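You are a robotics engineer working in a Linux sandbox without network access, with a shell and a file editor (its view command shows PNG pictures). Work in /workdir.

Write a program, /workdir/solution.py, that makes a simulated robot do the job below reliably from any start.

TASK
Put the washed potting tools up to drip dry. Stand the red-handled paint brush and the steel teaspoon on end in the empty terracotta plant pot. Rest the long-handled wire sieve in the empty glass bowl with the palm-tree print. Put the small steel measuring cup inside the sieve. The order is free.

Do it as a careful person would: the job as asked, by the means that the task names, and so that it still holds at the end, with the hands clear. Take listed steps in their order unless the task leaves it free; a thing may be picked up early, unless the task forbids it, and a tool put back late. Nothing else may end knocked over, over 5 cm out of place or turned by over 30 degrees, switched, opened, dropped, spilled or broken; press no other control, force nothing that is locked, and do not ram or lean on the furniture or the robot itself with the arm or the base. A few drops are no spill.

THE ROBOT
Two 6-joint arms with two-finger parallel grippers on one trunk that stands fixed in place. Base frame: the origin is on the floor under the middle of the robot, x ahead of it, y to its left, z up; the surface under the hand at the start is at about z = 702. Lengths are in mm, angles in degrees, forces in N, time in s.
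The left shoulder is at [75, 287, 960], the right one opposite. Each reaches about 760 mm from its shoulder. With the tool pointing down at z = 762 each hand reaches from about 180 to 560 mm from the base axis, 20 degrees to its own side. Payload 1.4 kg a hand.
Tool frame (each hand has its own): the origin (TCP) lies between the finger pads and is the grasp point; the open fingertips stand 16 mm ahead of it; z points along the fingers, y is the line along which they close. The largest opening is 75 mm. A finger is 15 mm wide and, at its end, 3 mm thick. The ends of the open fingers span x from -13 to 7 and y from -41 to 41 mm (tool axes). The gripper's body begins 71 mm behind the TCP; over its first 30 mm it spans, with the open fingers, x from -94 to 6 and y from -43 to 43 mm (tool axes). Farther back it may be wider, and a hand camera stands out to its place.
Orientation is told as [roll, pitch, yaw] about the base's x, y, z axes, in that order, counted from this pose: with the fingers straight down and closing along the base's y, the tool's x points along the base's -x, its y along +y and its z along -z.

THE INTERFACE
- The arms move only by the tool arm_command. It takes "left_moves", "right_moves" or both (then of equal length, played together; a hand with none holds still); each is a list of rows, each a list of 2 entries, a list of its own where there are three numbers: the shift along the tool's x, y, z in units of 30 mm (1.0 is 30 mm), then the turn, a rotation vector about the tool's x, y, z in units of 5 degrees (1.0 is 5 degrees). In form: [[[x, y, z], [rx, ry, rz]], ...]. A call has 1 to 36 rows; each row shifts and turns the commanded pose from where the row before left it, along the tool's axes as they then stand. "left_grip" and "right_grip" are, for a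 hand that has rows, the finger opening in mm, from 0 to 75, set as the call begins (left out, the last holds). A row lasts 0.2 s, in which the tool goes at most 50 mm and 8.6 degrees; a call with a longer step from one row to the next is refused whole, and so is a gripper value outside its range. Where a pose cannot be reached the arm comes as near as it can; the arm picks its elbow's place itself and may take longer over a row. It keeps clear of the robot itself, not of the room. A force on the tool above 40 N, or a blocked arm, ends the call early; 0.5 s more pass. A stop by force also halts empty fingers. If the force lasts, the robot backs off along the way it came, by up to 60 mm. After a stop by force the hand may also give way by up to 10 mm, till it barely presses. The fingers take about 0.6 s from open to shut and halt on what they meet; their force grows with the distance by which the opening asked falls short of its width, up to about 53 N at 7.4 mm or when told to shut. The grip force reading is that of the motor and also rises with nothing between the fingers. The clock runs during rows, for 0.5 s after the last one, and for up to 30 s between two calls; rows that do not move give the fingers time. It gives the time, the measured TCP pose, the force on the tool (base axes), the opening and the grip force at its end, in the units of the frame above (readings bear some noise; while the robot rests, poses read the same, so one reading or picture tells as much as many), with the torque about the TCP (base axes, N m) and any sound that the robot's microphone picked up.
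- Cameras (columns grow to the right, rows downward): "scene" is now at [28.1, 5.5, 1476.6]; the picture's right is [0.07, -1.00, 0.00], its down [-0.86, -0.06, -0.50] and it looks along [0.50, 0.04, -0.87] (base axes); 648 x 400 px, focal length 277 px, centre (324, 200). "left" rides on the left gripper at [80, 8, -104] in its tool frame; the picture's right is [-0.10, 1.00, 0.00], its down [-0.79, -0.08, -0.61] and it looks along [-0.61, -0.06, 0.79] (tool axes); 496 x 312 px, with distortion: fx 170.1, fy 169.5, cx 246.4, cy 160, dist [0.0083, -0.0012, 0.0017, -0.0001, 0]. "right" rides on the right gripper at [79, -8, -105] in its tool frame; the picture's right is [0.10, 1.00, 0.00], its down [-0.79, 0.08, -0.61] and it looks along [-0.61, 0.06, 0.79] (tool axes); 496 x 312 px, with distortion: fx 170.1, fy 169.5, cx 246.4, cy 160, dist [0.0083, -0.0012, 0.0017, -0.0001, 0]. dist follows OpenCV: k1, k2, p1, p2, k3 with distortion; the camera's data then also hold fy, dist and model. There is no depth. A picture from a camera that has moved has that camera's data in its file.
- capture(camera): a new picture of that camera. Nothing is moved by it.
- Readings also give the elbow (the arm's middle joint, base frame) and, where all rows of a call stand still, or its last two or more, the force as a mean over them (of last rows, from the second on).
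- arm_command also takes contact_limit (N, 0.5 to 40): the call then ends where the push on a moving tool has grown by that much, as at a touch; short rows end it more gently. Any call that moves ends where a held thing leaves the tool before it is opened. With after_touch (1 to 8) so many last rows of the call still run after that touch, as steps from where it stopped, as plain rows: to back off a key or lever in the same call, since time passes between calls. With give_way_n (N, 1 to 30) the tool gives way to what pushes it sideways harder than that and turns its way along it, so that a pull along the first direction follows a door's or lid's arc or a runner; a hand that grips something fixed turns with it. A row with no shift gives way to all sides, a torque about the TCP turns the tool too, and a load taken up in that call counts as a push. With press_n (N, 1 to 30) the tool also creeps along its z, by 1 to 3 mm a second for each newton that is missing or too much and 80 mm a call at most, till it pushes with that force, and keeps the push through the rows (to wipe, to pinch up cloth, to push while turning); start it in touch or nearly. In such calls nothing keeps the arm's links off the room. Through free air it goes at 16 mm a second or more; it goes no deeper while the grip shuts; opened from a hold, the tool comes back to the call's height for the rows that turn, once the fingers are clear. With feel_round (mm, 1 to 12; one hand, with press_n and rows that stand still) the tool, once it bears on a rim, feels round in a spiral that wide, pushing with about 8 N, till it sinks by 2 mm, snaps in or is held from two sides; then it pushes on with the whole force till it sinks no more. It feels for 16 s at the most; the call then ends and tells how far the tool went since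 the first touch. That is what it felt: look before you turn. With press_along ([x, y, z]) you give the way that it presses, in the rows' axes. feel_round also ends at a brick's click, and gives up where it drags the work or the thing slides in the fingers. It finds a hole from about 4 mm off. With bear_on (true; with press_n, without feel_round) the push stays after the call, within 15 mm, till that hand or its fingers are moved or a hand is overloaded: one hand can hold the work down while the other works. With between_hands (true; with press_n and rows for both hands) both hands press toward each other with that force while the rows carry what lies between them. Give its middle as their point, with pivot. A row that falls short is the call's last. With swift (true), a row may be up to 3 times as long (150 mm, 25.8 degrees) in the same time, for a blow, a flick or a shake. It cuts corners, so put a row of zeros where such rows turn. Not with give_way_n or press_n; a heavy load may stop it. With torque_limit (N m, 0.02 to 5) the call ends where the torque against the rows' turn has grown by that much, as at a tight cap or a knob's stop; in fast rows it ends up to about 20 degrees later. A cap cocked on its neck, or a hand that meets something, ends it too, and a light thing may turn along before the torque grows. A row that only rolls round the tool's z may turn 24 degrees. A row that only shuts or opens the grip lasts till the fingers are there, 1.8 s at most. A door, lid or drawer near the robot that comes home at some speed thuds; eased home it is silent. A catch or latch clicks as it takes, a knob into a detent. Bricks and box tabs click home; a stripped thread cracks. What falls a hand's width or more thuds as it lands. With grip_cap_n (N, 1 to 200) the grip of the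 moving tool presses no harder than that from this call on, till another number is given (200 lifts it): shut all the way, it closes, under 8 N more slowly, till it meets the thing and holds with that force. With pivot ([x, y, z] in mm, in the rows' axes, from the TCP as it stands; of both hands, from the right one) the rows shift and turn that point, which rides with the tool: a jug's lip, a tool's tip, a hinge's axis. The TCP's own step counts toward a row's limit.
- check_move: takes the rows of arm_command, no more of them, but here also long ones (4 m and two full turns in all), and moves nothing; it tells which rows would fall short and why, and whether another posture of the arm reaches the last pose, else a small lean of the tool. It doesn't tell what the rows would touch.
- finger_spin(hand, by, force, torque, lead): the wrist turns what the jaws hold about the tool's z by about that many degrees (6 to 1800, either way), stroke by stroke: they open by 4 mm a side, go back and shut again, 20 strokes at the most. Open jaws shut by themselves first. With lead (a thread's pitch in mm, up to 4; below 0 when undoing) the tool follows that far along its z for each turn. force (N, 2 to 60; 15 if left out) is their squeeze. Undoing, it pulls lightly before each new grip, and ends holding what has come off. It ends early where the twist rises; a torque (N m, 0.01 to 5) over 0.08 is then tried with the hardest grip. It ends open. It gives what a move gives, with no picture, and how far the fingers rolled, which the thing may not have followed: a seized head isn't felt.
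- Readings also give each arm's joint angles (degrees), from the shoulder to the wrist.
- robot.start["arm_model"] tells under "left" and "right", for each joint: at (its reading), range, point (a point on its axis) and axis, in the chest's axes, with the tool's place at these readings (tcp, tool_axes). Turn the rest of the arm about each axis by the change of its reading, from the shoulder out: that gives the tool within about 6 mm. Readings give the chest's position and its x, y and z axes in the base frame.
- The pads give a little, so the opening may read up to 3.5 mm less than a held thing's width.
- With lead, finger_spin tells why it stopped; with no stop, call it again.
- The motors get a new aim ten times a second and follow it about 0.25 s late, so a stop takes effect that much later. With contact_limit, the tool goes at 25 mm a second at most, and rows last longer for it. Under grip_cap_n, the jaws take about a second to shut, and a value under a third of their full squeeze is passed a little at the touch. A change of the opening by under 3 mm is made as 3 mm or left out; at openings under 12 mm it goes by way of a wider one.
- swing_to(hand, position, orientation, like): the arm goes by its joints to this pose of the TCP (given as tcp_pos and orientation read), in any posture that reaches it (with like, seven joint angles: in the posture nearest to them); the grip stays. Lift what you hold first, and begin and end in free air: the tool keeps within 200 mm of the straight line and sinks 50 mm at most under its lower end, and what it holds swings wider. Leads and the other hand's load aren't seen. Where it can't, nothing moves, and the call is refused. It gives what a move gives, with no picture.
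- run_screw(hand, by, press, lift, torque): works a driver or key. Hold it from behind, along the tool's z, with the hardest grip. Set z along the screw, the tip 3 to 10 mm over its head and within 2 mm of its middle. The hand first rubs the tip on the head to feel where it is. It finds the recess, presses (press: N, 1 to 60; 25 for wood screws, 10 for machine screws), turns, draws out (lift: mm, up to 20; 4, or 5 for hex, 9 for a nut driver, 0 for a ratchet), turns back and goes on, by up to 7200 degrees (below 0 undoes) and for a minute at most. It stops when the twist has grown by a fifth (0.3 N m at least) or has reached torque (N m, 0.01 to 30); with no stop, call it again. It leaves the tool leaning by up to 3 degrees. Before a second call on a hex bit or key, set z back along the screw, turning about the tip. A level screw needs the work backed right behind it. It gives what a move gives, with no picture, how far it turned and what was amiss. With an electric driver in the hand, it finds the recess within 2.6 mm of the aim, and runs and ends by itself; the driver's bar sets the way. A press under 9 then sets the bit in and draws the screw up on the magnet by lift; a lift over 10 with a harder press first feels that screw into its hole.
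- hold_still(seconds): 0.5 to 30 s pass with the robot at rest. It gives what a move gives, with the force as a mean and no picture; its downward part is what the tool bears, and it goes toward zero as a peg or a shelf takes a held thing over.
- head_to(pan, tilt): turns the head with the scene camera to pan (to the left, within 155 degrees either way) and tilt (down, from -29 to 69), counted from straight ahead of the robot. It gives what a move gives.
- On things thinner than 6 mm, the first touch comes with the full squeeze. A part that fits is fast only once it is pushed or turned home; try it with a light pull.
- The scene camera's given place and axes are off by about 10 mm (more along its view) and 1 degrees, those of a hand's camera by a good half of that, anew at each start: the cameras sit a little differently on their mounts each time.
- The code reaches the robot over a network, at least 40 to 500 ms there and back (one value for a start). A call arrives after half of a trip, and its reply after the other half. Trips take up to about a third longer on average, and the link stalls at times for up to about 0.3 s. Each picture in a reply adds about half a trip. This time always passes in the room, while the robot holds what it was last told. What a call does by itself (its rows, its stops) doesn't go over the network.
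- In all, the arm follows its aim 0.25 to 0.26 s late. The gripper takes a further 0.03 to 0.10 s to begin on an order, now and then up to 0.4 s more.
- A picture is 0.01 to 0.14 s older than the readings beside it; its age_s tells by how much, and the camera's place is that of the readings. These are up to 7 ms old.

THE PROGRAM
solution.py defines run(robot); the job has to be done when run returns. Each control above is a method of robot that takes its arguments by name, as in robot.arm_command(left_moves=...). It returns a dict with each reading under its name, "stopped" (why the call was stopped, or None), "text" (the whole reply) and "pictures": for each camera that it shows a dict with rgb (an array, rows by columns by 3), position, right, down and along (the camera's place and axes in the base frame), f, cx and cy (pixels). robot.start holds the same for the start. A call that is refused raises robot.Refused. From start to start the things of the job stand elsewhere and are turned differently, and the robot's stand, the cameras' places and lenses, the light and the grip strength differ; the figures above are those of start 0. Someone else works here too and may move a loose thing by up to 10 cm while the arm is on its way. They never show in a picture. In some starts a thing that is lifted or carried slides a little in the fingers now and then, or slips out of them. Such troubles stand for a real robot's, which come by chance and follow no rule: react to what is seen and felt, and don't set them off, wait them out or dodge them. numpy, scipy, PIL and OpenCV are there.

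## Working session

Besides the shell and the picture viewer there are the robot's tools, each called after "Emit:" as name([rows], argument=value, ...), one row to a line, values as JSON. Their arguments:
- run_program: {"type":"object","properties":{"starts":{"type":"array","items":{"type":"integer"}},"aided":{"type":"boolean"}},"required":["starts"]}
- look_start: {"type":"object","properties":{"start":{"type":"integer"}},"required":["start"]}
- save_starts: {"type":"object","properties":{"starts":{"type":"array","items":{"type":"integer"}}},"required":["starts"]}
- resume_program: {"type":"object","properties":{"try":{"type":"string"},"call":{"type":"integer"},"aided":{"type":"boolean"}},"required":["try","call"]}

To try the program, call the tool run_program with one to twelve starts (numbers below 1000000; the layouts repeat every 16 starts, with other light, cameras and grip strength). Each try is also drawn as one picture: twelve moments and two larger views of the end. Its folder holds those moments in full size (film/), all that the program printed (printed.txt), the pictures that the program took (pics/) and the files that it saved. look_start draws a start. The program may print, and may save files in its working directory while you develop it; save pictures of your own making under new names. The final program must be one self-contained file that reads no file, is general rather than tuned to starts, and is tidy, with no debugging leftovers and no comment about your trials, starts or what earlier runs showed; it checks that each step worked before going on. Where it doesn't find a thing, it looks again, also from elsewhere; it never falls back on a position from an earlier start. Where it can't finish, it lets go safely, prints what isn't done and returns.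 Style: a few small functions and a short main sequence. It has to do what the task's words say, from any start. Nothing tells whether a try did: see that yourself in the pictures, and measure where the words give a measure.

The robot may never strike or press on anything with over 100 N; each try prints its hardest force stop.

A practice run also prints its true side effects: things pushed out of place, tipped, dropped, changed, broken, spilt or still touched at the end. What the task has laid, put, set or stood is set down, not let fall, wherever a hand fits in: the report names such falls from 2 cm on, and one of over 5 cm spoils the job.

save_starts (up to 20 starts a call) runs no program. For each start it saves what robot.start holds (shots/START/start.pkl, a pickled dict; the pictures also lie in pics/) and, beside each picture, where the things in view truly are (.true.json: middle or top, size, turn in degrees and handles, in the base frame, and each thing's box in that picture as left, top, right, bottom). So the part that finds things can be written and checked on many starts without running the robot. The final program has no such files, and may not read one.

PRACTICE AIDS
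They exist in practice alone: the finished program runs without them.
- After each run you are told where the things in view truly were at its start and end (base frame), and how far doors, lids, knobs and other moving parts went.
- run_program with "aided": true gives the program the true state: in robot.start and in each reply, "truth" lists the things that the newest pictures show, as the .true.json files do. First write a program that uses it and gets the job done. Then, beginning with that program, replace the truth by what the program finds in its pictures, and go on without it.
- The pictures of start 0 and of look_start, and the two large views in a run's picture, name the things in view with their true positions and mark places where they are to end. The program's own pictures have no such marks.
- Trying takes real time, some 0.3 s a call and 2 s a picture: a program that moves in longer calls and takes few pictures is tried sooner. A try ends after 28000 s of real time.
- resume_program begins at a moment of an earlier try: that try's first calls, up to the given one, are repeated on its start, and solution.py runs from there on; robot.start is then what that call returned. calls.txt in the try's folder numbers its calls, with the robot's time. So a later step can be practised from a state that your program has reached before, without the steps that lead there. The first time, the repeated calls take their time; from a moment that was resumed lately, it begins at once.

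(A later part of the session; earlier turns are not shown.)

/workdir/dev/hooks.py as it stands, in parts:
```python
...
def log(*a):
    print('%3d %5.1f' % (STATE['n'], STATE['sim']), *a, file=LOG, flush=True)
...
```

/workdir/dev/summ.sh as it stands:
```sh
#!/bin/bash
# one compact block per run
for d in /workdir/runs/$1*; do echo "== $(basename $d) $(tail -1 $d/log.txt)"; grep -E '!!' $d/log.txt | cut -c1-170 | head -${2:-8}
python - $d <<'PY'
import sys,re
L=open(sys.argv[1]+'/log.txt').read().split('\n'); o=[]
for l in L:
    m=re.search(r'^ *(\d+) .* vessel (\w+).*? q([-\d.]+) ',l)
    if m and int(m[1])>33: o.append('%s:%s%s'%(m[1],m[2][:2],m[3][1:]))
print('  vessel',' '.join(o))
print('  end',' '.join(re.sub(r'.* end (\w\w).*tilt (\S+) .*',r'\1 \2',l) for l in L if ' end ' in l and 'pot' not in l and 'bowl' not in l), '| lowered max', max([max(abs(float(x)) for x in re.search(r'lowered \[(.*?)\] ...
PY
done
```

Emit:
run_program(starts=[28,29,30,31,33,35,36,38], aided=true)

```text
start 28: the program ran to its end; ended at 628 s after 248 calls; force stops 0; side effects: none; picture: runs/012_start28/film.png
truly, at the start (base frame, mm): paint brush middle [302.0, -203.0, 710.0], turned -119.0 degrees; clay plant pot middle [498.0, -198.0, 759.0], turned 92.0 degrees; teaspoon middle [376.0, -6.0, 709.0], turned 67.0 degrees; sieve middle [450.0, 230.0, 748.0], turned 0.0 degrees; medium palm-print bowl middle [520.0, 0.0, 742.0], turned -90.0 degrees; measuring cup middle [265.0, 20.0, 728.0], turned 101.0 degrees
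truly, at the end (base frame, mm): paint brush middle [518.0, -225.0, 808.0], turned 127.0 degrees; clay plant pot middle [498.0, -198.0, 759.0], turned 92.0 degrees; teaspoon middle [518.0, -221.0, 775.0], turned 125.0 degrees; sieve middle [465.0, -29.0, 774.0], turned -155.0 degrees; medium palm-print bowl middle [520.0, 0.0, 742.0], turned -90.0 degrees; measuring cup middle [476.0, 36.0, 774.0], turned 141.0 degrees; flour scoop middle [270.0, -500.0, 723.0], turned -90.0 degrees; wooden spoon middle [370.0, -500.0, 710.0], turned -90.0 degrees; small nursery pot middle [280.0, -730.0, 744.0], turned -90.0 degrees; kitchen scale tare button middle [499.0, -530.0, 721.0], slid to -0.0 (shut 0.0, open 2.0); plain glass tumbler middle [565.0, 475.0, 745.0], turned -20.0 degrees; right table drawer middle [405.0, -438.0, 597.0], slid to 0.0 (shut 0.0, open 300.0)
truly, parts that move: kitchen scale tare button slides from 0 (shut) to 2 (open) mm: -0 at the start, -0 to -0 on the way, -0 at the end; left table drawer slides from 0 (shut) to 300 (open) mm: 0 at the start, 0 to 0 on the way, 0 at the end; right table drawer slides from 0 (shut) to 300 (open) mm: 0 at the start, 0 to 0 on the way, 0 at the end

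start 29: the program ran to its end; ended at 499 s after 228 calls; force stops 0; side effects: none; picture: runs/012_start29/film.png
truly, at the start (base frame, mm): paint brush middle [406.0, -220.0, 710.0], turned 65.0 degrees; clay plant pot middle [582.0, -267.0, 759.0], turned 10.0 degrees; teaspoon middle [480.0, 38.0, 709.0], turned -102.0 degrees; sieve middle [550.0, 230.0, 748.0], turned 0.0 degrees; medium palm-print bowl middle [620.0, 0.0, 742.0], turned -90.0 degrees; measuring cup middle [380.0, 8.0, 728.0], turned -90.0 degrees; flour scoop middle [370.0, -500.0, 723.0], turned -90.0 degrees; wooden spoon middle [470.0, -500.0, 710.0], turned -90.0 degrees; small nursery pot middle [380.0, -730.0, 744.0], turned -90.0 degrees
truly, at the end (base frame, mm): paint brush middle [563.0, -230.0, 808.0], turned -63.0 degrees; clay plant pot middle [582.0, -267.0, 759.0], turned 10.0 degrees; teaspoon middle [596.0, -297.0, 778.0], turned -56.0 degrees; sieve middle [566.0, 32.0, 776.0], turned 149.0 degrees; medium palm-print bowl middle [620.0, 0.0, 742.0], turned -90.0 degrees; measuring cup middle [577.0, -21.0, 774.0], turned -147.0 degrees; flour scoop middle [370.0, -500.0, 723.0], turned -90.0 degrees; wooden spoon middle [470.0, -500.0, 710.0], turned -90.0 degrees; small nursery pot middle [380.0, -730.0, 744.0], turned -90.0 degrees
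truly, parts that move: left table drawer slides from 0 (shut) to 300 (open) mm: 0 at the start, 0 to 0 on the way, 0 at the end; right table drawer slides from 0 (shut) to 300 (open) mm: 0 at the start, 0 to 0 on the way, 0 at the end; kitchen scale tare button slides from 0 (shut) to 2 (open) mm: -0 at the start, -0 to -0 on the way, -0 at the end

start 30: the program ran to its end; ended at 865 s after 309 calls; force stops 0; side effects: none; picture: runs/012_start30/film.png
truly, at the start (base frame, mm): paint brush middle [351.0, -162.0, 710.0], turned 102.0 degrees; clay plant pot middle [487.0, -125.0, 759.0], turned -91.0 degrees; teaspoon middle [420.0, 70.0, 709.0], turned -90.0 degrees; sieve middle [392.0, 349.0, 748.0], turned 79.0 degrees; medium palm-print bowl middle [570.0, 50.0, 742.0], turned -90.0 degrees; measuring cup middle [323.0, 59.0, 728.0], turned -68.0 degrees; left table drawer middle [455.0, 207.0, 597.0], slid to 0.0 (shut 0.0, open 300.0)
truly, at the end (base frame, mm): paint brush middle [490.0, -87.0, 807.0], turned -89.0 degrees; clay plant pot middle [491.0, -127.0, 759.0], turned -97.0 degrees; teaspoon middle [501.0, -163.0, 777.0], turned 122.0 degrees; sieve middle [561.0, 112.0, 776.0], turned 95.0 degrees; medium palm-print bowl middle [570.0, 50.0, 742.0], turned -90.0 degrees; measuring cup middle [617.0, 23.0, 777.0], turned -24.0 degrees; flour scoop middle [320.0, -450.0, 723.0], turned -90.0 degrees; small nursery pot middle [330.0, -680.0, 744.0], turned -90.0 degrees; wooden spoon middle [420.0, -450.0, 710.0], turned -90.0 degrees; kitchen scale tare button middle [549.0, -480.0, 721.0], slid to -0.0 (shut 0.0, open 2.0)
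truly, parts that move: left table drawer slides from 0 (shut) to 300 (open) mm: 0 at the start, 0 to 0 on the way, 0 at the end; kitchen scale tare button slides from 0 (shut) to 2 (open) mm: -0 at the start, -0 to -0 on the way, -0 at the end; right table drawer slides from 0 (shut) to 300 (open) mm: 0 at the start, 0 to 0 on the way, 0 at the end
A step failed: the plant pot is out of reach with this hold
A step failed: stopped in row 8 (right hand): the held thing left the tool; the commanded pose is now the measured one

start 31: the program ran to its end; ended at 384 s after 167 calls; force stops 0; side effects: none; picture: runs/012_start31/film.png
truly, at the start (base frame, mm): paint brush middle [256.0, -255.0, 710.0], turned 106.0 degrees; clay plant pot middle [417.0, -243.0, 759.0], turned 95.0 degrees; teaspoon middle [370.0, 20.0, 709.0], turned -90.0 degrees; sieve middle [339.0, 299.0, 748.0], turned 123.0 degrees; medium palm-print bowl middle [520.0, 0.0, 742.0], turned -90.0 degrees; measuring cup middle [280.0, 8.0, 728.0], turned -90.0 degrees
truly, at the end (base frame, mm): paint brush middle [425.0, -201.0, 812.0], turned -99.0 degrees; clay plant pot middle [417.0, -243.0, 759.0], turned 95.0 degrees; teaspoon middle [417.0, -264.0, 770.0], turned -35.0 degrees; sieve middle [468.0, 35.0, 777.0], turned 144.0 degrees; medium palm-print bowl middle [520.0, 0.0, 742.0], turned -90.0 degrees; measuring cup middle [481.0, -39.0, 778.0], turned -143.0 degrees; flour scoop middle [270.0, -500.0, 723.0], turned -90.0 degrees; wooden spoon middle [370.0, -500.0, 710.0], turned -90.0 degrees; small nursery pot middle [280.0, -730.0, 744.0], turned -90.0 degrees; kitchen scale tare button middle [499.0, -530.0, 721.0], slid to -0.0 (shut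 0.0, open 2.0); right table drawer middle [405.0, -438.0, 597.0], slid to 0.0 (shut 0.0, open 300.0); plain glass tumbler middle [565.0, 475.0, 745.0], turned -20.0 degrees
truly, parts that move: kitchen scale tare button slides from 0 (shut) to 2 (open) mm: -0 at the start, -0 to -0 on the way, -0 at the end; right table drawer slides from 0 (shut) to 300 (open) mm: 0 at the start, 0 to 0 on the way, 0 at the end; left table drawer slides from 0 (shut) to 300 (open) mm: 0 at the start, 0 to 0 on the way, 0 at the end

start 33: the program ran to its end; ended at 394 s after 179 calls; force stops 0; side effects: none; picture: runs/012_start33/film.png
truly, at the start (base frame, mm): paint brush middle [340.0, -254.0, 710.0], turned 110.0 degrees; clay plant pot middle [497.0, -283.0, 759.0], turned 5.0 degrees; teaspoon middle [447.0, -49.0, 709.0], turned 85.0 degrees; sieve middle [389.0, 197.0, 748.0], turned -171.0 degrees; medium palm-print bowl middle [570.0, -50.0, 742.0], turned -90.0 degrees; measuring cup middle [302.0, -24.0, 728.0], turned -83.0 degrees; left table drawer middle [455.0, 107.0, 597.0], slid to 0.0 (shut 0.0, open 300.0)
truly, at the end (base frame, mm): paint brush middle [530.0, -300.0, 808.0], turned 150.0 degrees; clay plant pot middle [497.0, -283.0, 759.0], turned 5.0 degrees; teaspoon middle [522.0, -303.0, 775.0], turned 135.0 degrees; sieve middle [520.0, -12.0, 776.0], turned 141.0 degrees; medium palm-print bowl middle [570.0, -50.0, 742.0], turned -90.0 degrees; measuring cup middle [518.0, -77.0, 778.0], turned -154.0 degrees; flour scoop middle [320.0, -550.0, 723.0], turned -90.0 degrees; wooden spoon middle [420.0, -550.0, 710.0], turned -90.0 degrees; small nursery pot middle [330.0, -780.0, 744.0], turned -90.0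 degrees
truly, parts that move: left table drawer slides from 0 (shut) to 300 (open) mm: 0 at the start, 0 to 0 on the way, 0 at the end; right table drawer slides from 0 (shut) to 300 (open) mm: 0 at the start, 0 to 0 on the way, 0 at the end; kitchen scale tare button slides from 0 (shut) to 2 (open) mm: -0 at the start, -0 to -0 on the way, -0 at the end

start 35: the program ran to its end; ended at 665 s after 282 calls; force stops 0; side effects: none; picture: runs/012_start35/film.png
truly, at the start (base frame, mm): paint brush middle [368.0, -189.0, 710.0], turned -121.0 degrees; clay plant pot middle [559.0, -240.0, 759.0], turned -162.0 degrees; teaspoon middle [470.0, 20.0, 709.0], turned -90.0 degrees; sieve middle [468.0, 224.0, 748.0], turned -1.0 degrees; medium palm-print bowl middle [620.0, 0.0, 742.0], turned -90.0 degrees; measuring cup middle [341.0, 34.0, 728.0], turned -85.0 degrees
truly, at the end (base frame, mm): paint brush middle [593.0, -249.0, 811.0], turned 158.0 degrees; clay plant pot middle [559.0, -240.0, 759.0], turned -162.0 degrees; teaspoon middle [572.0, -266.0, 776.0], turned -87.0 degrees; sieve middle [550.0, -12.0, 774.0], turned -146.0 degrees; medium palm-print bowl middle [601.0, 23.0, 742.0], turned -77.0 degrees; measuring cup middle [588.0, 4.0, 771.0], turned -121.0 degrees; flour scoop middle [370.0, -500.0, 723.0], turned -90.0 degrees; wooden spoon middle [470.0, -500.0, 710.0], turned -90.0 degrees; small nursery pot middle [380.0, -730.0, 744.0], turned -90.0 degrees
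truly, parts that move: left table drawer slides from 0 (shut) to 300 (open) mm: 0 at the start, 0 to 0 on the way, 0 at the end; right table drawer slides from 0 (shut) to 300 (open) mm: 0 at the start, 0 to 0 on the way, 0 at the end; kitchen scale tare button slides from 0 (shut) to 2 (open) mm: -0 at the start, -0 to -0 on the way, -0 at the end

start 36: the program ran to its end; ended at 460 s after 206 calls; force stops 0; side effects: none; picture: runs/012_start36/film.png
truly, at the start (base frame, mm): paint brush middle [340.0, -209.0, 710.0], turned -63.0 degrees; clay plant pot middle [527.0, -208.0, 759.0], turned -143.0 degrees; teaspoon middle [430.0, 33.0, 709.0], turned 81.0 degrees; sieve middle [500.0, 230.0, 748.0], turned 0.0 degrees; medium palm-print bowl middle [570.0, 0.0, 742.0], turned -90.0 degrees; measuring cup middle [304.0, 27.0, 728.0], turned -70.0 degrees; left table drawer middle [455.0, 157.0, 597.0], slid to 0.0 (shut 0.0, open 300.0)
truly, at the end (base frame, mm): paint brush middle [547.0, -239.0, 809.0], turned 117.0 degrees; clay plant pot middle [527.0, -208.0, 759.0], turned -143.0 degrees; teaspoon middle [537.0, -235.0, 774.0], turned 102.0 degrees; sieve middle [571.0, 62.0, 774.0], turned 89.0 degrees; medium palm-print bowl middle [570.0, 0.0, 742.0], turned -90.0 degrees; measuring cup middle [535.0, -26.0, 778.0], turned -146.0 degrees; flour scoop middle [320.0, -500.0, 723.0], turned -90.0 degrees; wooden spoon middle [420.0, -500.0, 710.0], turned -90.0 degrees; small nursery pot middle [330.0, -730.0, 744.0], turned -90.0 degrees; kitchen scale tare button middle [549.0, -530.0, 721.0], slid to -0.0 (shut 0.0, open 2.0)
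truly, parts that move: left table drawer slides from 0 (shut) to 300 (open) mm: 0 at the start, 0 to 0 on the way, 0 at the end; kitchen scale tare button slides from 0 (shut) to 2 (open) mm: -0 at the start, -0 to -0 on the way, -0 at the end; right table drawer slides from 0 (shut) to 300 (open) mm: 0 at the start, 0 to 0 on the way, 0 at the end
A step failed: stopped in row 5 (right hand): the held thing left the tool; the commanded pose is now the measured one

start 38: the program ran to its end; ended at 448 s after 178 calls; force stops 0; side effects: none; picture: runs/012_start38/film.png
truly, at the start (base frame, mm): paint brush middle [370.0, -180.0, 710.0], turned -90.0 degrees; clay plant pot middle [528.0, -222.0, 759.0], turned -41.0 degrees; teaspoon middle [420.0, 20.0, 709.0], turned -90.0 degrees; sieve middle [500.0, 230.0, 748.0], turned 0.0 degrees; medium palm-print bowl middle [570.0, 0.0, 742.0], turned -90.0 degrees; measuring cup middle [310.0, 39.0, 728.0], turned -67.0 degrees; left table drawer middle [455.0, 157.0, 597.0], slid to 0.0 (shut 0.0, open 300.0)
truly, at the end (base frame, mm): paint brush middle [370.0, -180.0, 710.0], turned -90.0 degrees; clay plant pot middle [528.0, -222.0, 759.0], turned -41.0 degrees; teaspoon middle [537.0, -220.0, 767.0], turned -3.0 degrees; sieve middle [509.0, -29.0, 781.0], turned -148.0 degrees; medium palm-print bowl middle [566.0, 3.0, 742.0], turned -89.0 degrees; measuring cup middle [608.0, -27.0, 773.0], turned -26.0 degrees; flour scoop middle [320.0, -500.0, 723.0], turned -90.0 degrees; wooden spoon middle [420.0, -500.0, 710.0], turned -90.0 degrees; small nursery pot middle [330.0, -730.0, 744.0], turned -90.0 degrees; kitchen scale tare button middle [549.0, -530.0, 721.0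], slid to -0.0 (shut 0.0, open 2.0)
truly, parts that move: left table drawer slides from 0 (shut) to 300 (open) mm: 0 at the start, 0 to 0 on the way, 0 at the end; kitchen scale tare button slides from 0 (shut) to 2 (open) mm: -0 at the start, -0 to -0 on the way, -0 at the end; right table drawer slides from 0 (shut) to 300 (open) mm: 0 at the start, 0 to 0 on the way, 0 at the end
A step failed: the glass bowl is out of reach with this hold
A step failed: there is no room to take the brush
A step failed: there is no room to take the brush
A step failed: there is no room to take the brush
A step failed: there is no room to take the brush
A step failed: there is no room to take the brush
A step failed: there is no room to take the brush
Not done: the brush is not seen in the plant pot.
```

```bash
cd /workdir; dev/summ.sh 012 10
```

```text
== 012_start28 248 627.8 cpu 53
144 374.9 !! moved sieve [465.0, -30.0, 775.0] -> [460.0, -32.0, 790.0] tcps [ 208.  474. 1003.] [ 303. -180.  837.]
144 374.9 !! moved measuring cup [471.0, 34.0, 775.0] -> [467.0, 33.0, 785.0] tcps [ 208.  474. 1003.] [ 303. -180.  837.]
146 374.9 !! missing glass bowl 0.04/1.00
147 384.1 !! moved sieve [460.0, -32.0, 790.0] -> [465.0, -29.0, 774.0] tcps [ 208.  474. 1003.] [ 293. -210.  853.]
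147 384.1 !! moved measuring cup [467.0, 33.0, 785.0] -> [476.0, 36.0, 774.0] tcps [ 208.  474. 1003.] [ 293. -210.  853.]
150 387.5 !! missing glass bowl -0.19/1.00
240 605.8 !! missing teaspoon 0.06/1.00
  vessel 68:te.20 102:si.33 134:si.35 134:me.24 204:si.26 204:me.22 240:te.15 240:br.35 248:te.18 248:br.37
  end br 61 te 69 me 13 si 4 | lowered max 3.8 | F max 13.0
== 012_start29 228 499.1 cpu 49
  vessel 98:te.19 163:si.29 195:si.25 195:me.22 228:te.24 228:br.27
  end br 119 te 71 me 12 si 2 | lowered max 3.8 | F max 12.0
== 012_start30 309 864.5 cpu 62
 66 195.8 !! arm_command stopped in row 7 (left hand): the arm was blocked (hand on something outside); the command []
144 397.5 !! missing teaspoon 0.08/1.00
160 442.3 !! moved paint brush [351.0, -162.0, 710.0] -> [350.0, -168.0, 710.0] tcps [344.   3. 753.] [ 209. -477.  997.]
161 444.3 !! moved paint brush [350.0, -168.0, 710.0] -> [338.0, -217.0, 710.0] tcps [345.   4. 753.] [ 208. -477.  997.]
164 446.3 !! missing glass bowl -0.02/0.56
164 446.3 !! missing brush -0.05/1.00
167 455.8 !! missing glass bowl -0.06/0.63
192 526.5 !! missing teaspoon 0.01/1.00
247 691.3 !! arm_command stopped in row 8 (right hand): the held thing left the tool; the commanded pose is now the []
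259 722.2 !! missing teaspoon 0.01/1.00
  vessel 112:te.16 144:si.25 152:te.15 192:si.28 192:me.22 200:te.14 237:si.28 237:me.22 267:te.15 301:te.18 301:br.30 309:te.15 309:br.26
  end br 60 te 78 me 16 si 5 | lowered max 3.1 | F max 19.0
== 012_start31 167 383.4 cpu 41
152 353.4 !! moved teaspoon [423.0, -251.0, 767.0] -> [416.0, -260.0, 768.0] tcps [206. 475. 999.] [ 415. -190.  932.]
  vessel 69:te.20 101:si.27 133:si.28 133:me.24 167:te.26 167:br.25
  end br 66 te 57 me 16 si 4 | lowered max 2.8 | F max 11.0
== 012_start33 179 394.2 cpu 42
163 353.3 !! missing measuring cup 0.08/1.00
171 374.2 !! missing teaspoon 0.07/1.00
  vessel 66:te.23 98:si.19 130:si.12 130:me.18 163:te.15 163:br.33 171:si.13 171:me.18 179:te.12 179:br.32
  end br 60 te 70 me 18 si 4 | lowered max 4.1 | F max 12.0
== 012_start35 282 664.3 cpu 62
205 469.2 !! moved sieve [566.0, -32.0, 776.0] -> [560.0, -15.0, 780.0] tcps [ 206.  476. 1000.] [ 387. -156.  722.]
205 469.2 !! moved medium palm-print bowl [620.0, 0.0, 742.0] -> [610.0, 25.0, 743.0] tcps [ 206.  476. 1000.] [ 387. -156.  722.]
205 469.2 !! moved measuring cup [584.0, -40.0, 775.0] -> [578.0, -20.0, 780.0] tcps [ 206.  476. 1000.] [ 387. -156.  722.]
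206 471.9 !! moved sieve [560.0, -15.0, 780.0] -> [545.0, -18.0, 787.0] tcps [ 206.  476. 1000.] [ 384. -160.  834.]
206 471.9 !! moved medium palm-print bowl [610.0, 25.0, 743.0] -> [601.0, 23.0, 742.0] tcps [ 206.  476. 1000.] [ 384. -160.  834.]
206 471.9 !! moved measuring cup [578.0, -20.0, 780.0] -> [580.0, -1.0, 776.0] tcps [ 206.  476. 1000.] [ 384. -160.  834.]
208 471.9 !! missing glass bowl 0.07/1.00
209 480.4 !! moved sieve [545.0, -18.0, 787.0] -> [550.0, -12.0, 774.0] tcps [ 206.  476. 1000.] [ 576. -208.  991.]
209 480.4 !! moved measuring cup [580.0, -1.0, 776.0] -> [588.0, 4.0, 771.0] tcps [ 206.  476. 1000.] [ 576. -208.  991.]
212 484.1 !! missing glass bowl -0.02/0.91
  vessel 98:te.17 164:si.25 196:si.29 196:me.21 229:te.17 229:br.25 237:si.22 237:me.17 245:te.16 245:br.25 282:si.24 282:me.11
  end br 62 te 69 me 6 si 1 | lowered max 2.4 | F max 12.0
== 012_start36 206 460.3 cpu 44
110 257.1 !! arm_command stopped in row 5 (right hand): the held thing left the tool; the commanded pose is now the []
198 441.2 !! missing teaspoon 0.04/1.00
  vessel 67:te.17 100:si.27 160:si.17 160:me.25 198:te.17 198:br.32 206:te.16 206:br.26
  end br 60 te 69 me 17 si 0 | lowered max 8.3 | F max 12.0
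== 012_start38 178 428.1 cpu 62
161 396.4 !! moved sieve [517.0, -35.0, 777.0] -> [509.0, -29.0, 781.0] tcps [632. -40. 837.] [ 209. -476.  999.]
  vessel 66:te.21 139:si.34 172:si.29 172:me.22
  end br 0 te 52 me 12 si 8 | lowered max 10.5 | F max 12.0
```

```bash
cd /workdir; cat > dev/lg.sh <<'EOF'
#!/bin/bash
# lg.sh RUN from to [exclude]
cut -c1-190 /workdir/runs/$1/log.txt | sed -E 's/ +/ /g; s/\(.*\) mid/mid/; s/ foot .*//' | awk -v a=$2 -v b=$3 '$1>=a && $1<=b' | grep -vE "${4:-zzzz}"
EOF
chmod +x dev/lg.sh; echo 38; dev/lg.sh 012_start38 33 178 'grip [1-9]| \. lag|table|vessel|level|plan brush.*inf'| head -48; echo 30; dev/lg.sh 012_start30 33 100 'grip [1-9]|table|vessel|level|hold ch' | tail -n +8 | head -30
```

```text
38
 33 89.3 plan teaspoon right cost 7.6 grasp x13 tilt -30 cant -8 cam -1 q [ 26. 60. 86. 30. 60. 116.] -> [ 15. 39. 103. 2. 110. 16.] [ 564.7 -216.9 779.1]
 33 89.3 plan teaspoon right cost 8.4 grasp x14 tilt -10 cant 0 cam +1 q [ 41. 64. 66. 46. 83. -48.] -> [ 39. 59. 76. 46. 80. -79.] [416.1 -5.5 702. ]
 37 128.4 nudge teaspoon q0.48 mid [423.1 27.2 709. ] yaw -89 tilt 0 TRUE d[-1.2 1.1 0. ] yaw -90.0 tilt 0
 41 136.0 lowered [-3.3 -0.5 -1.8] [ 0.7 -0.1 0.2]
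 42 137.7 grip 0 -> 4.5 56.8 F [-2.1 -0.6 1.6] w4.5 in tool [ 1. 0.4 16.4]
 45 139.7 hand teaspoon q0.43 mid [416. 29.7 763.7] yaw -84 tilt 3 TRUE d[-1.3 3.6 2.7] yaw -85.0 tilt 8
 45 139.7 hold change [ 5.4 -2.6 0.7] r[ 3.3 -3. -2.8]
 49 151.8 hand teaspoon q0.27 mid [ 557.5 -213.6 923.6] yaw -5 tilt 69 TRUE d[ 2.1 -2.7 -3.4] yaw -5.0 tilt 66
 49 151.8 hold change [-2.1 1.6 1.1] r[-1.6 0.9 -0.5]
 49 151.8 nudge plant pot q0.33 mid [ 533.9 -215.8 763.9] yaw 12 tilt 0 TRUE d[1.5 0.2 4.9] yaw -41.0 tilt 0
 54 160.8 lowered [2. 0. 2.5] [ 0.1 -0.5 0.3]
 66 190.1 plan sieve left cost 2.7 grasp x131 tilt 20 cant -8 cam -1 q [ 5. 60. 62. 41. 83. 4.] -> [ 20. 65. 45. 68. 109. 110.] [575.5 2.6 728.1]
 70 198.7 nudge sieve q0.26 mid [501.7 236.5 738.2] yaw 0 tilt 5 TRUE d[-2.6 0.5 -9.8] yaw 0.0 tilt 0
 74 206.1 lowered [ 0.1 -0.8 0.5] [ 0.1 -0. 0.1]
 75 208.3 grip 0 -> 25.5 57.0 F [-0.9 0.1 0.8] w25.5 in tool [68.2 2. 2.3]
 78 210.1 hand sieve q0.28 mid [494.3 238. 777.3] yaw -3 tilt 7 TRUE d[-6.1 -1.1 -7.7] yaw -3.0 tilt 3
 78 210.1 hold change [ 3.6 -0.9 -1.2] r[2.9 1.4 1.7]
 82 220.9 hand sieve q0.27 mid [572.8 67.8 832.6] yaw 91 tilt 9 TRUE d[ 3.4 -7.3 -4.4] yaw 92.0 tilt 2
 82 220.9 hold change [1.7 4.2 7.8] r[ 3. 3.1 -0.3]
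 82 220.9 nudge glass bowl q0.32 mid [575.5 7.7 746.5] yaw 2 tilt 0 TRUE d[1.1 1.6 4.5] yaw -90.0 tilt 0
 85 224.0 hand sieve q0.34 mid [581.4 70.3 872.4] yaw 90 tilt 11 TRUE d[ 4. -2.8 -7.6] yaw 92.0 tilt 6
 85 224.0 hold change [1.6 0.4 1.9] r[6.3 2.1 2. ]
 88 233.0 hand sieve q0.26 mid [500.9 234.7 803.1] yaw 2 tilt 6 TRUE d[-3.4 1.7 -9.9] yaw 1.0 tilt 4
 88 233.0 hold change [ 0.4 -1.3 -0.7] r[-2.8 -1.2 -0.4]
 93 241.3 lowered [ 7.5 -0.1 10.5] [ 0.3 -1.8 0. ]
105 271.2 plan sieve left cost 2.8 grasp x131 tilt 20 cant 8 cam -1 q [ 11. 57. 65. 38. 100. 10.] -> [ 41. 65. 45. 68. 71. -112.] [579.3 9.7 728.1]
109 281.0 nudge sieve q0.31 mid [512.9 234.1 743.9] yaw 1 tilt 2 TRUE d[ -2.4 1.1 -10.1] yaw 0.0 tilt 5
113 288.5 lowered [-0.5 0.2 -0.1] [-0.1 0. -0.1]
114 290.2 grip 0 -> 25.5 56.2 F [ 0.6 -0.7 1.6] w25.5 in tool [68.4 -4. 0.1]
117 292.0 hand sieve q0.29 mid [507.7 233.1 779. ] yaw 3 tilt 3 TRUE d[-3.7 1.1 -9. ] yaw 2.0 tilt 6
117 292.0 hold change [ 2. -0.9 -0.5] r[-2. 0. -1.2]
121 307.1 hand sieve q0.48 mid [518.4 -17.4 838.9] yaw -152 tilt 5 TRUE d[ 4. 2.5 -7.1] yaw -152.0 tilt 2
121 307.1 hold change [-0.7 -0.6 1.1] r[ 0.2 1.5 -0.2]
121 307.1 nudge glass bowl q0.14 mid [573.4 4.5 746.5] yaw 2 tilt 0 TRUE d[-1. -1.6 4.5] yaw -90.0 tilt 0
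126 315.9 lowered [1.1 1.1 3. ] [-0. 0.4 0.1]
139 352.9 plan measuring cup left cost 3.1 grasp x103 tilt 40 cant 0 cam -1 q [ 46. 34. 127. -20. 77. -17.] -> [30. 70. 50. -1. 89. 1.] [596. -10.7 740.4]
143 364.5 nudge measuring cup q0.50 mid [313.1 41.9 728. ] yaw -67 tilt 0 TRUE d[-1.3 -3.1 0. ] yaw -67.0 tilt 0
147 371.2 lowered [-0.2 1.4 -0.7] [-0. 0.3 0. ]
148 373.1 grip 0 -> 19.5 57.0 F [ 0.6 -0.2 2.1] w19.5 in tool [ 65.8 1.3 -20.8]
151 375.1 hand measuring cup q0.41 mid [307.3 47.2 771.3] yaw -66 tilt 2 TRUE d[-1. -2.9 2.3] yaw -68.0 tilt 1
151 375.1 hold change [-0.8 -0.4 -1.4] r[-0.7 0.6 -0.1]
154 383.2 hand measuring cup q0.19 mid [619. -23.7 869.8] yaw -29 tilt 19 TRUE d[1.6 2.3 1.8] yaw -32.0 tilt 20
154 383.2 hold change [ 0.9 -0.1 -0.5] r[-2. 0.7 0.6]
154 383.2 nudge sieve q0.40 mid [519.4 -33.3 766.4] yaw -150 tilt 7 TRUE d[ -2. -4.3 -10.6] yaw -149.0 tilt 5
159 392.7 lowered [ 1.8 -1.3 6.7] [ 0.1 -1. 0. ]
161 396.4 !! moved sieve [517.0, -35.0, 777.0] -> [509.0, -29.0, 781.0] tcps [632. -40. 837.] [ 209. -476. 999.]
172 428.1 plan brush right cost 31.1 grasp x-33 tilt 10 cant -0 cam +1 q [ 36. 50. 99. 40. 98. -52.] -> [-14. 57. 135. -87. 33. 14.] [ 509.5 -240.2 824.6]
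173 428.1 plan brush right cost 31.1 grasp x-33 tilt 10 cant -0 cam +1 q [ 36. 50. 99. 40. 98. -52.] -> [-14. 57. 135. -87. 33. 14.] [ 509.5 -240.2 824.6]
30
 46 160.8 . lag 1.4 z 947 F [ 1. -0. -2.] w4.6 in tool [ 5.4 -1.8 13.1]
 48 160.8 hand teaspoon q0.32 mid [ 510.4 -137.9 938.7] yaw -43 tilt 69 TRUE d[2.9 0.6 3.7] yaw -45.0 tilt 74
 48 160.8 nudge plant pot q0.25 mid [ 489.3 -127. 763.9] yaw -1 tilt 0 TRUE d[0.8 0.5 4.9] yaw -91.0 tilt 0
 49 165.0 . lag 1.5 z 982 F [ 2. -2. -2.] w4.6 in tool [ 6.3 -3.2 13.8]
 51 165.0 hand teaspoon q0.35 mid [ 509.1 -134.6 968.7] yaw -42 tilt 74 TRUE d[ 3.6 1.8 -0.3] yaw -45.0 tilt 73
 52 173.9 . lag 3.1 z 847 F [ 2. -2. 1.] w4.6 in tool [ 1.2 -4. 14.4]
 54 173.9 hand teaspoon q0.44 mid [444.6 40.5 833. ] yaw -90 tilt 13 TRUE d[1.1 6. 0. ] yaw -90.0 tilt 11
 55 177.8 . lag 2.2 z 828 F [ 4. -3. -1.] w4.6 in tool [ 4.4 -2.3 15.6]
 57 177.8 hand teaspoon q0.46 mid [453.4 34. 814.2] yaw -91 tilt 13 TRUE d[-1.1 2.5 0.2] yaw -90.0 tilt 14
 58 181.4 . lag 4.1 z 825 F [ 4. -4. -1.] w4.6 in tool [ 3.7 -2. 14.7]
 60 181.4 hand teaspoon q0.47 mid [453.3 36.3 811.5] yaw -91 tilt 14 TRUE d[-0.3 3.8 -0.5] yaw -90.0 tilt 15
 61 185.3 . lag 1.4 z 825 F [-4. 5. 1.] w4.6 in tool [ 2.4 -1.2 12.8]
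 63 185.3 hand teaspoon q0.46 mid [453.1 35.2 811.1] yaw -91 tilt 15 TRUE d[-0.4 5.6 -1.9] yaw -90.0 tilt 15
 64 189.3 . lag 2.3 z 837 F [-1. 0. 0.] w4.6 in tool [ 3.8 -2.6 13.9]
 65 192.9 . lag 8.4 z 797 F [-5. 3. 19.] w4.6 in tool [ 3. -0.6 11.9]
 66 195.8 !! arm_command stopped in row 7 (left hand): the arm was blocked (hand on something outside); the command []
 78 233.0 plan teaspoon left cost 6.6 grasp x-24 tilt 10 cant -0 cam +1 q [ 22. 52. 94. 32. 81. 101.] -> [ 42. 55. 89. -31. 73. -10.] [ 505.9 -156.4 782.9]
 82 244.3 nudge teaspoon q0.44 mid [433.9 52. 709. ] yaw -98 tilt 0 TRUE d[-0.6 -0.6 0. ] yaw -97.0 tilt 18
 86 252.9 lowered [ 2.5 -1.3 0.5] [ 0.2 0.1 -0. ]
 87 255.3 grip 0 -> 5.9 51.0 F [-1.5 -0.5 1.8] w5.9 in tool [22. 1.2 15.1]
 88 257.5 . lag 2.6 z 761 F [-0. 0. -2.] w5.9 in tool [21.5 0.6 15.3]
 90 257.5 hand teaspoon q0.51 mid [429.8 52.7 749.4] yaw -96 tilt 3 TRUE d[ 1.2 -1.8 -0.6] yaw -96.0 tilt 16
 92 274.3 . lag 1.2 z 969 F [1. 0. 2.] w5.9 in tool [22.9 -3.6 14.2]
 94 274.3 hand teaspoon q0.20 mid [ 503.6 -147.1 939.5] yaw 129 tilt 76 TRUE d[ 2. 1.4 -1.5] yaw 130.0 tilt 78
 94 274.3 nudge plant pot q0.27 mid [ 493.1 -128.7 763.9] yaw -1 tilt 0 TRUE d[ 0.5 -0.3 4.9] yaw -96.0 tilt 0
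 95 278.8 . lag 1.2 z 882 F [0. 1. 1.] w5.9 in tool [22.8 -3.9 14. ]
 96 281.2 . lag 1.3 z 836 F [ 1. -1. 2.] w5.9 in tool [22. -2.1 14.7]
 97 282.8 . lag 1.2 z 822 F [-2. 1. 2.] w5.9 in tool [22.3 -4.1 14.4]
 98 284.2 . lag 1.1 z 815 F [-2. 2. 2.] w5.9 in tool [23. -4.2 14.2]
 99 285.6 . lag 1.0 z 809 F [-3. 3. 1.] w5.9 in tool [23. -3.1 13.9]
```

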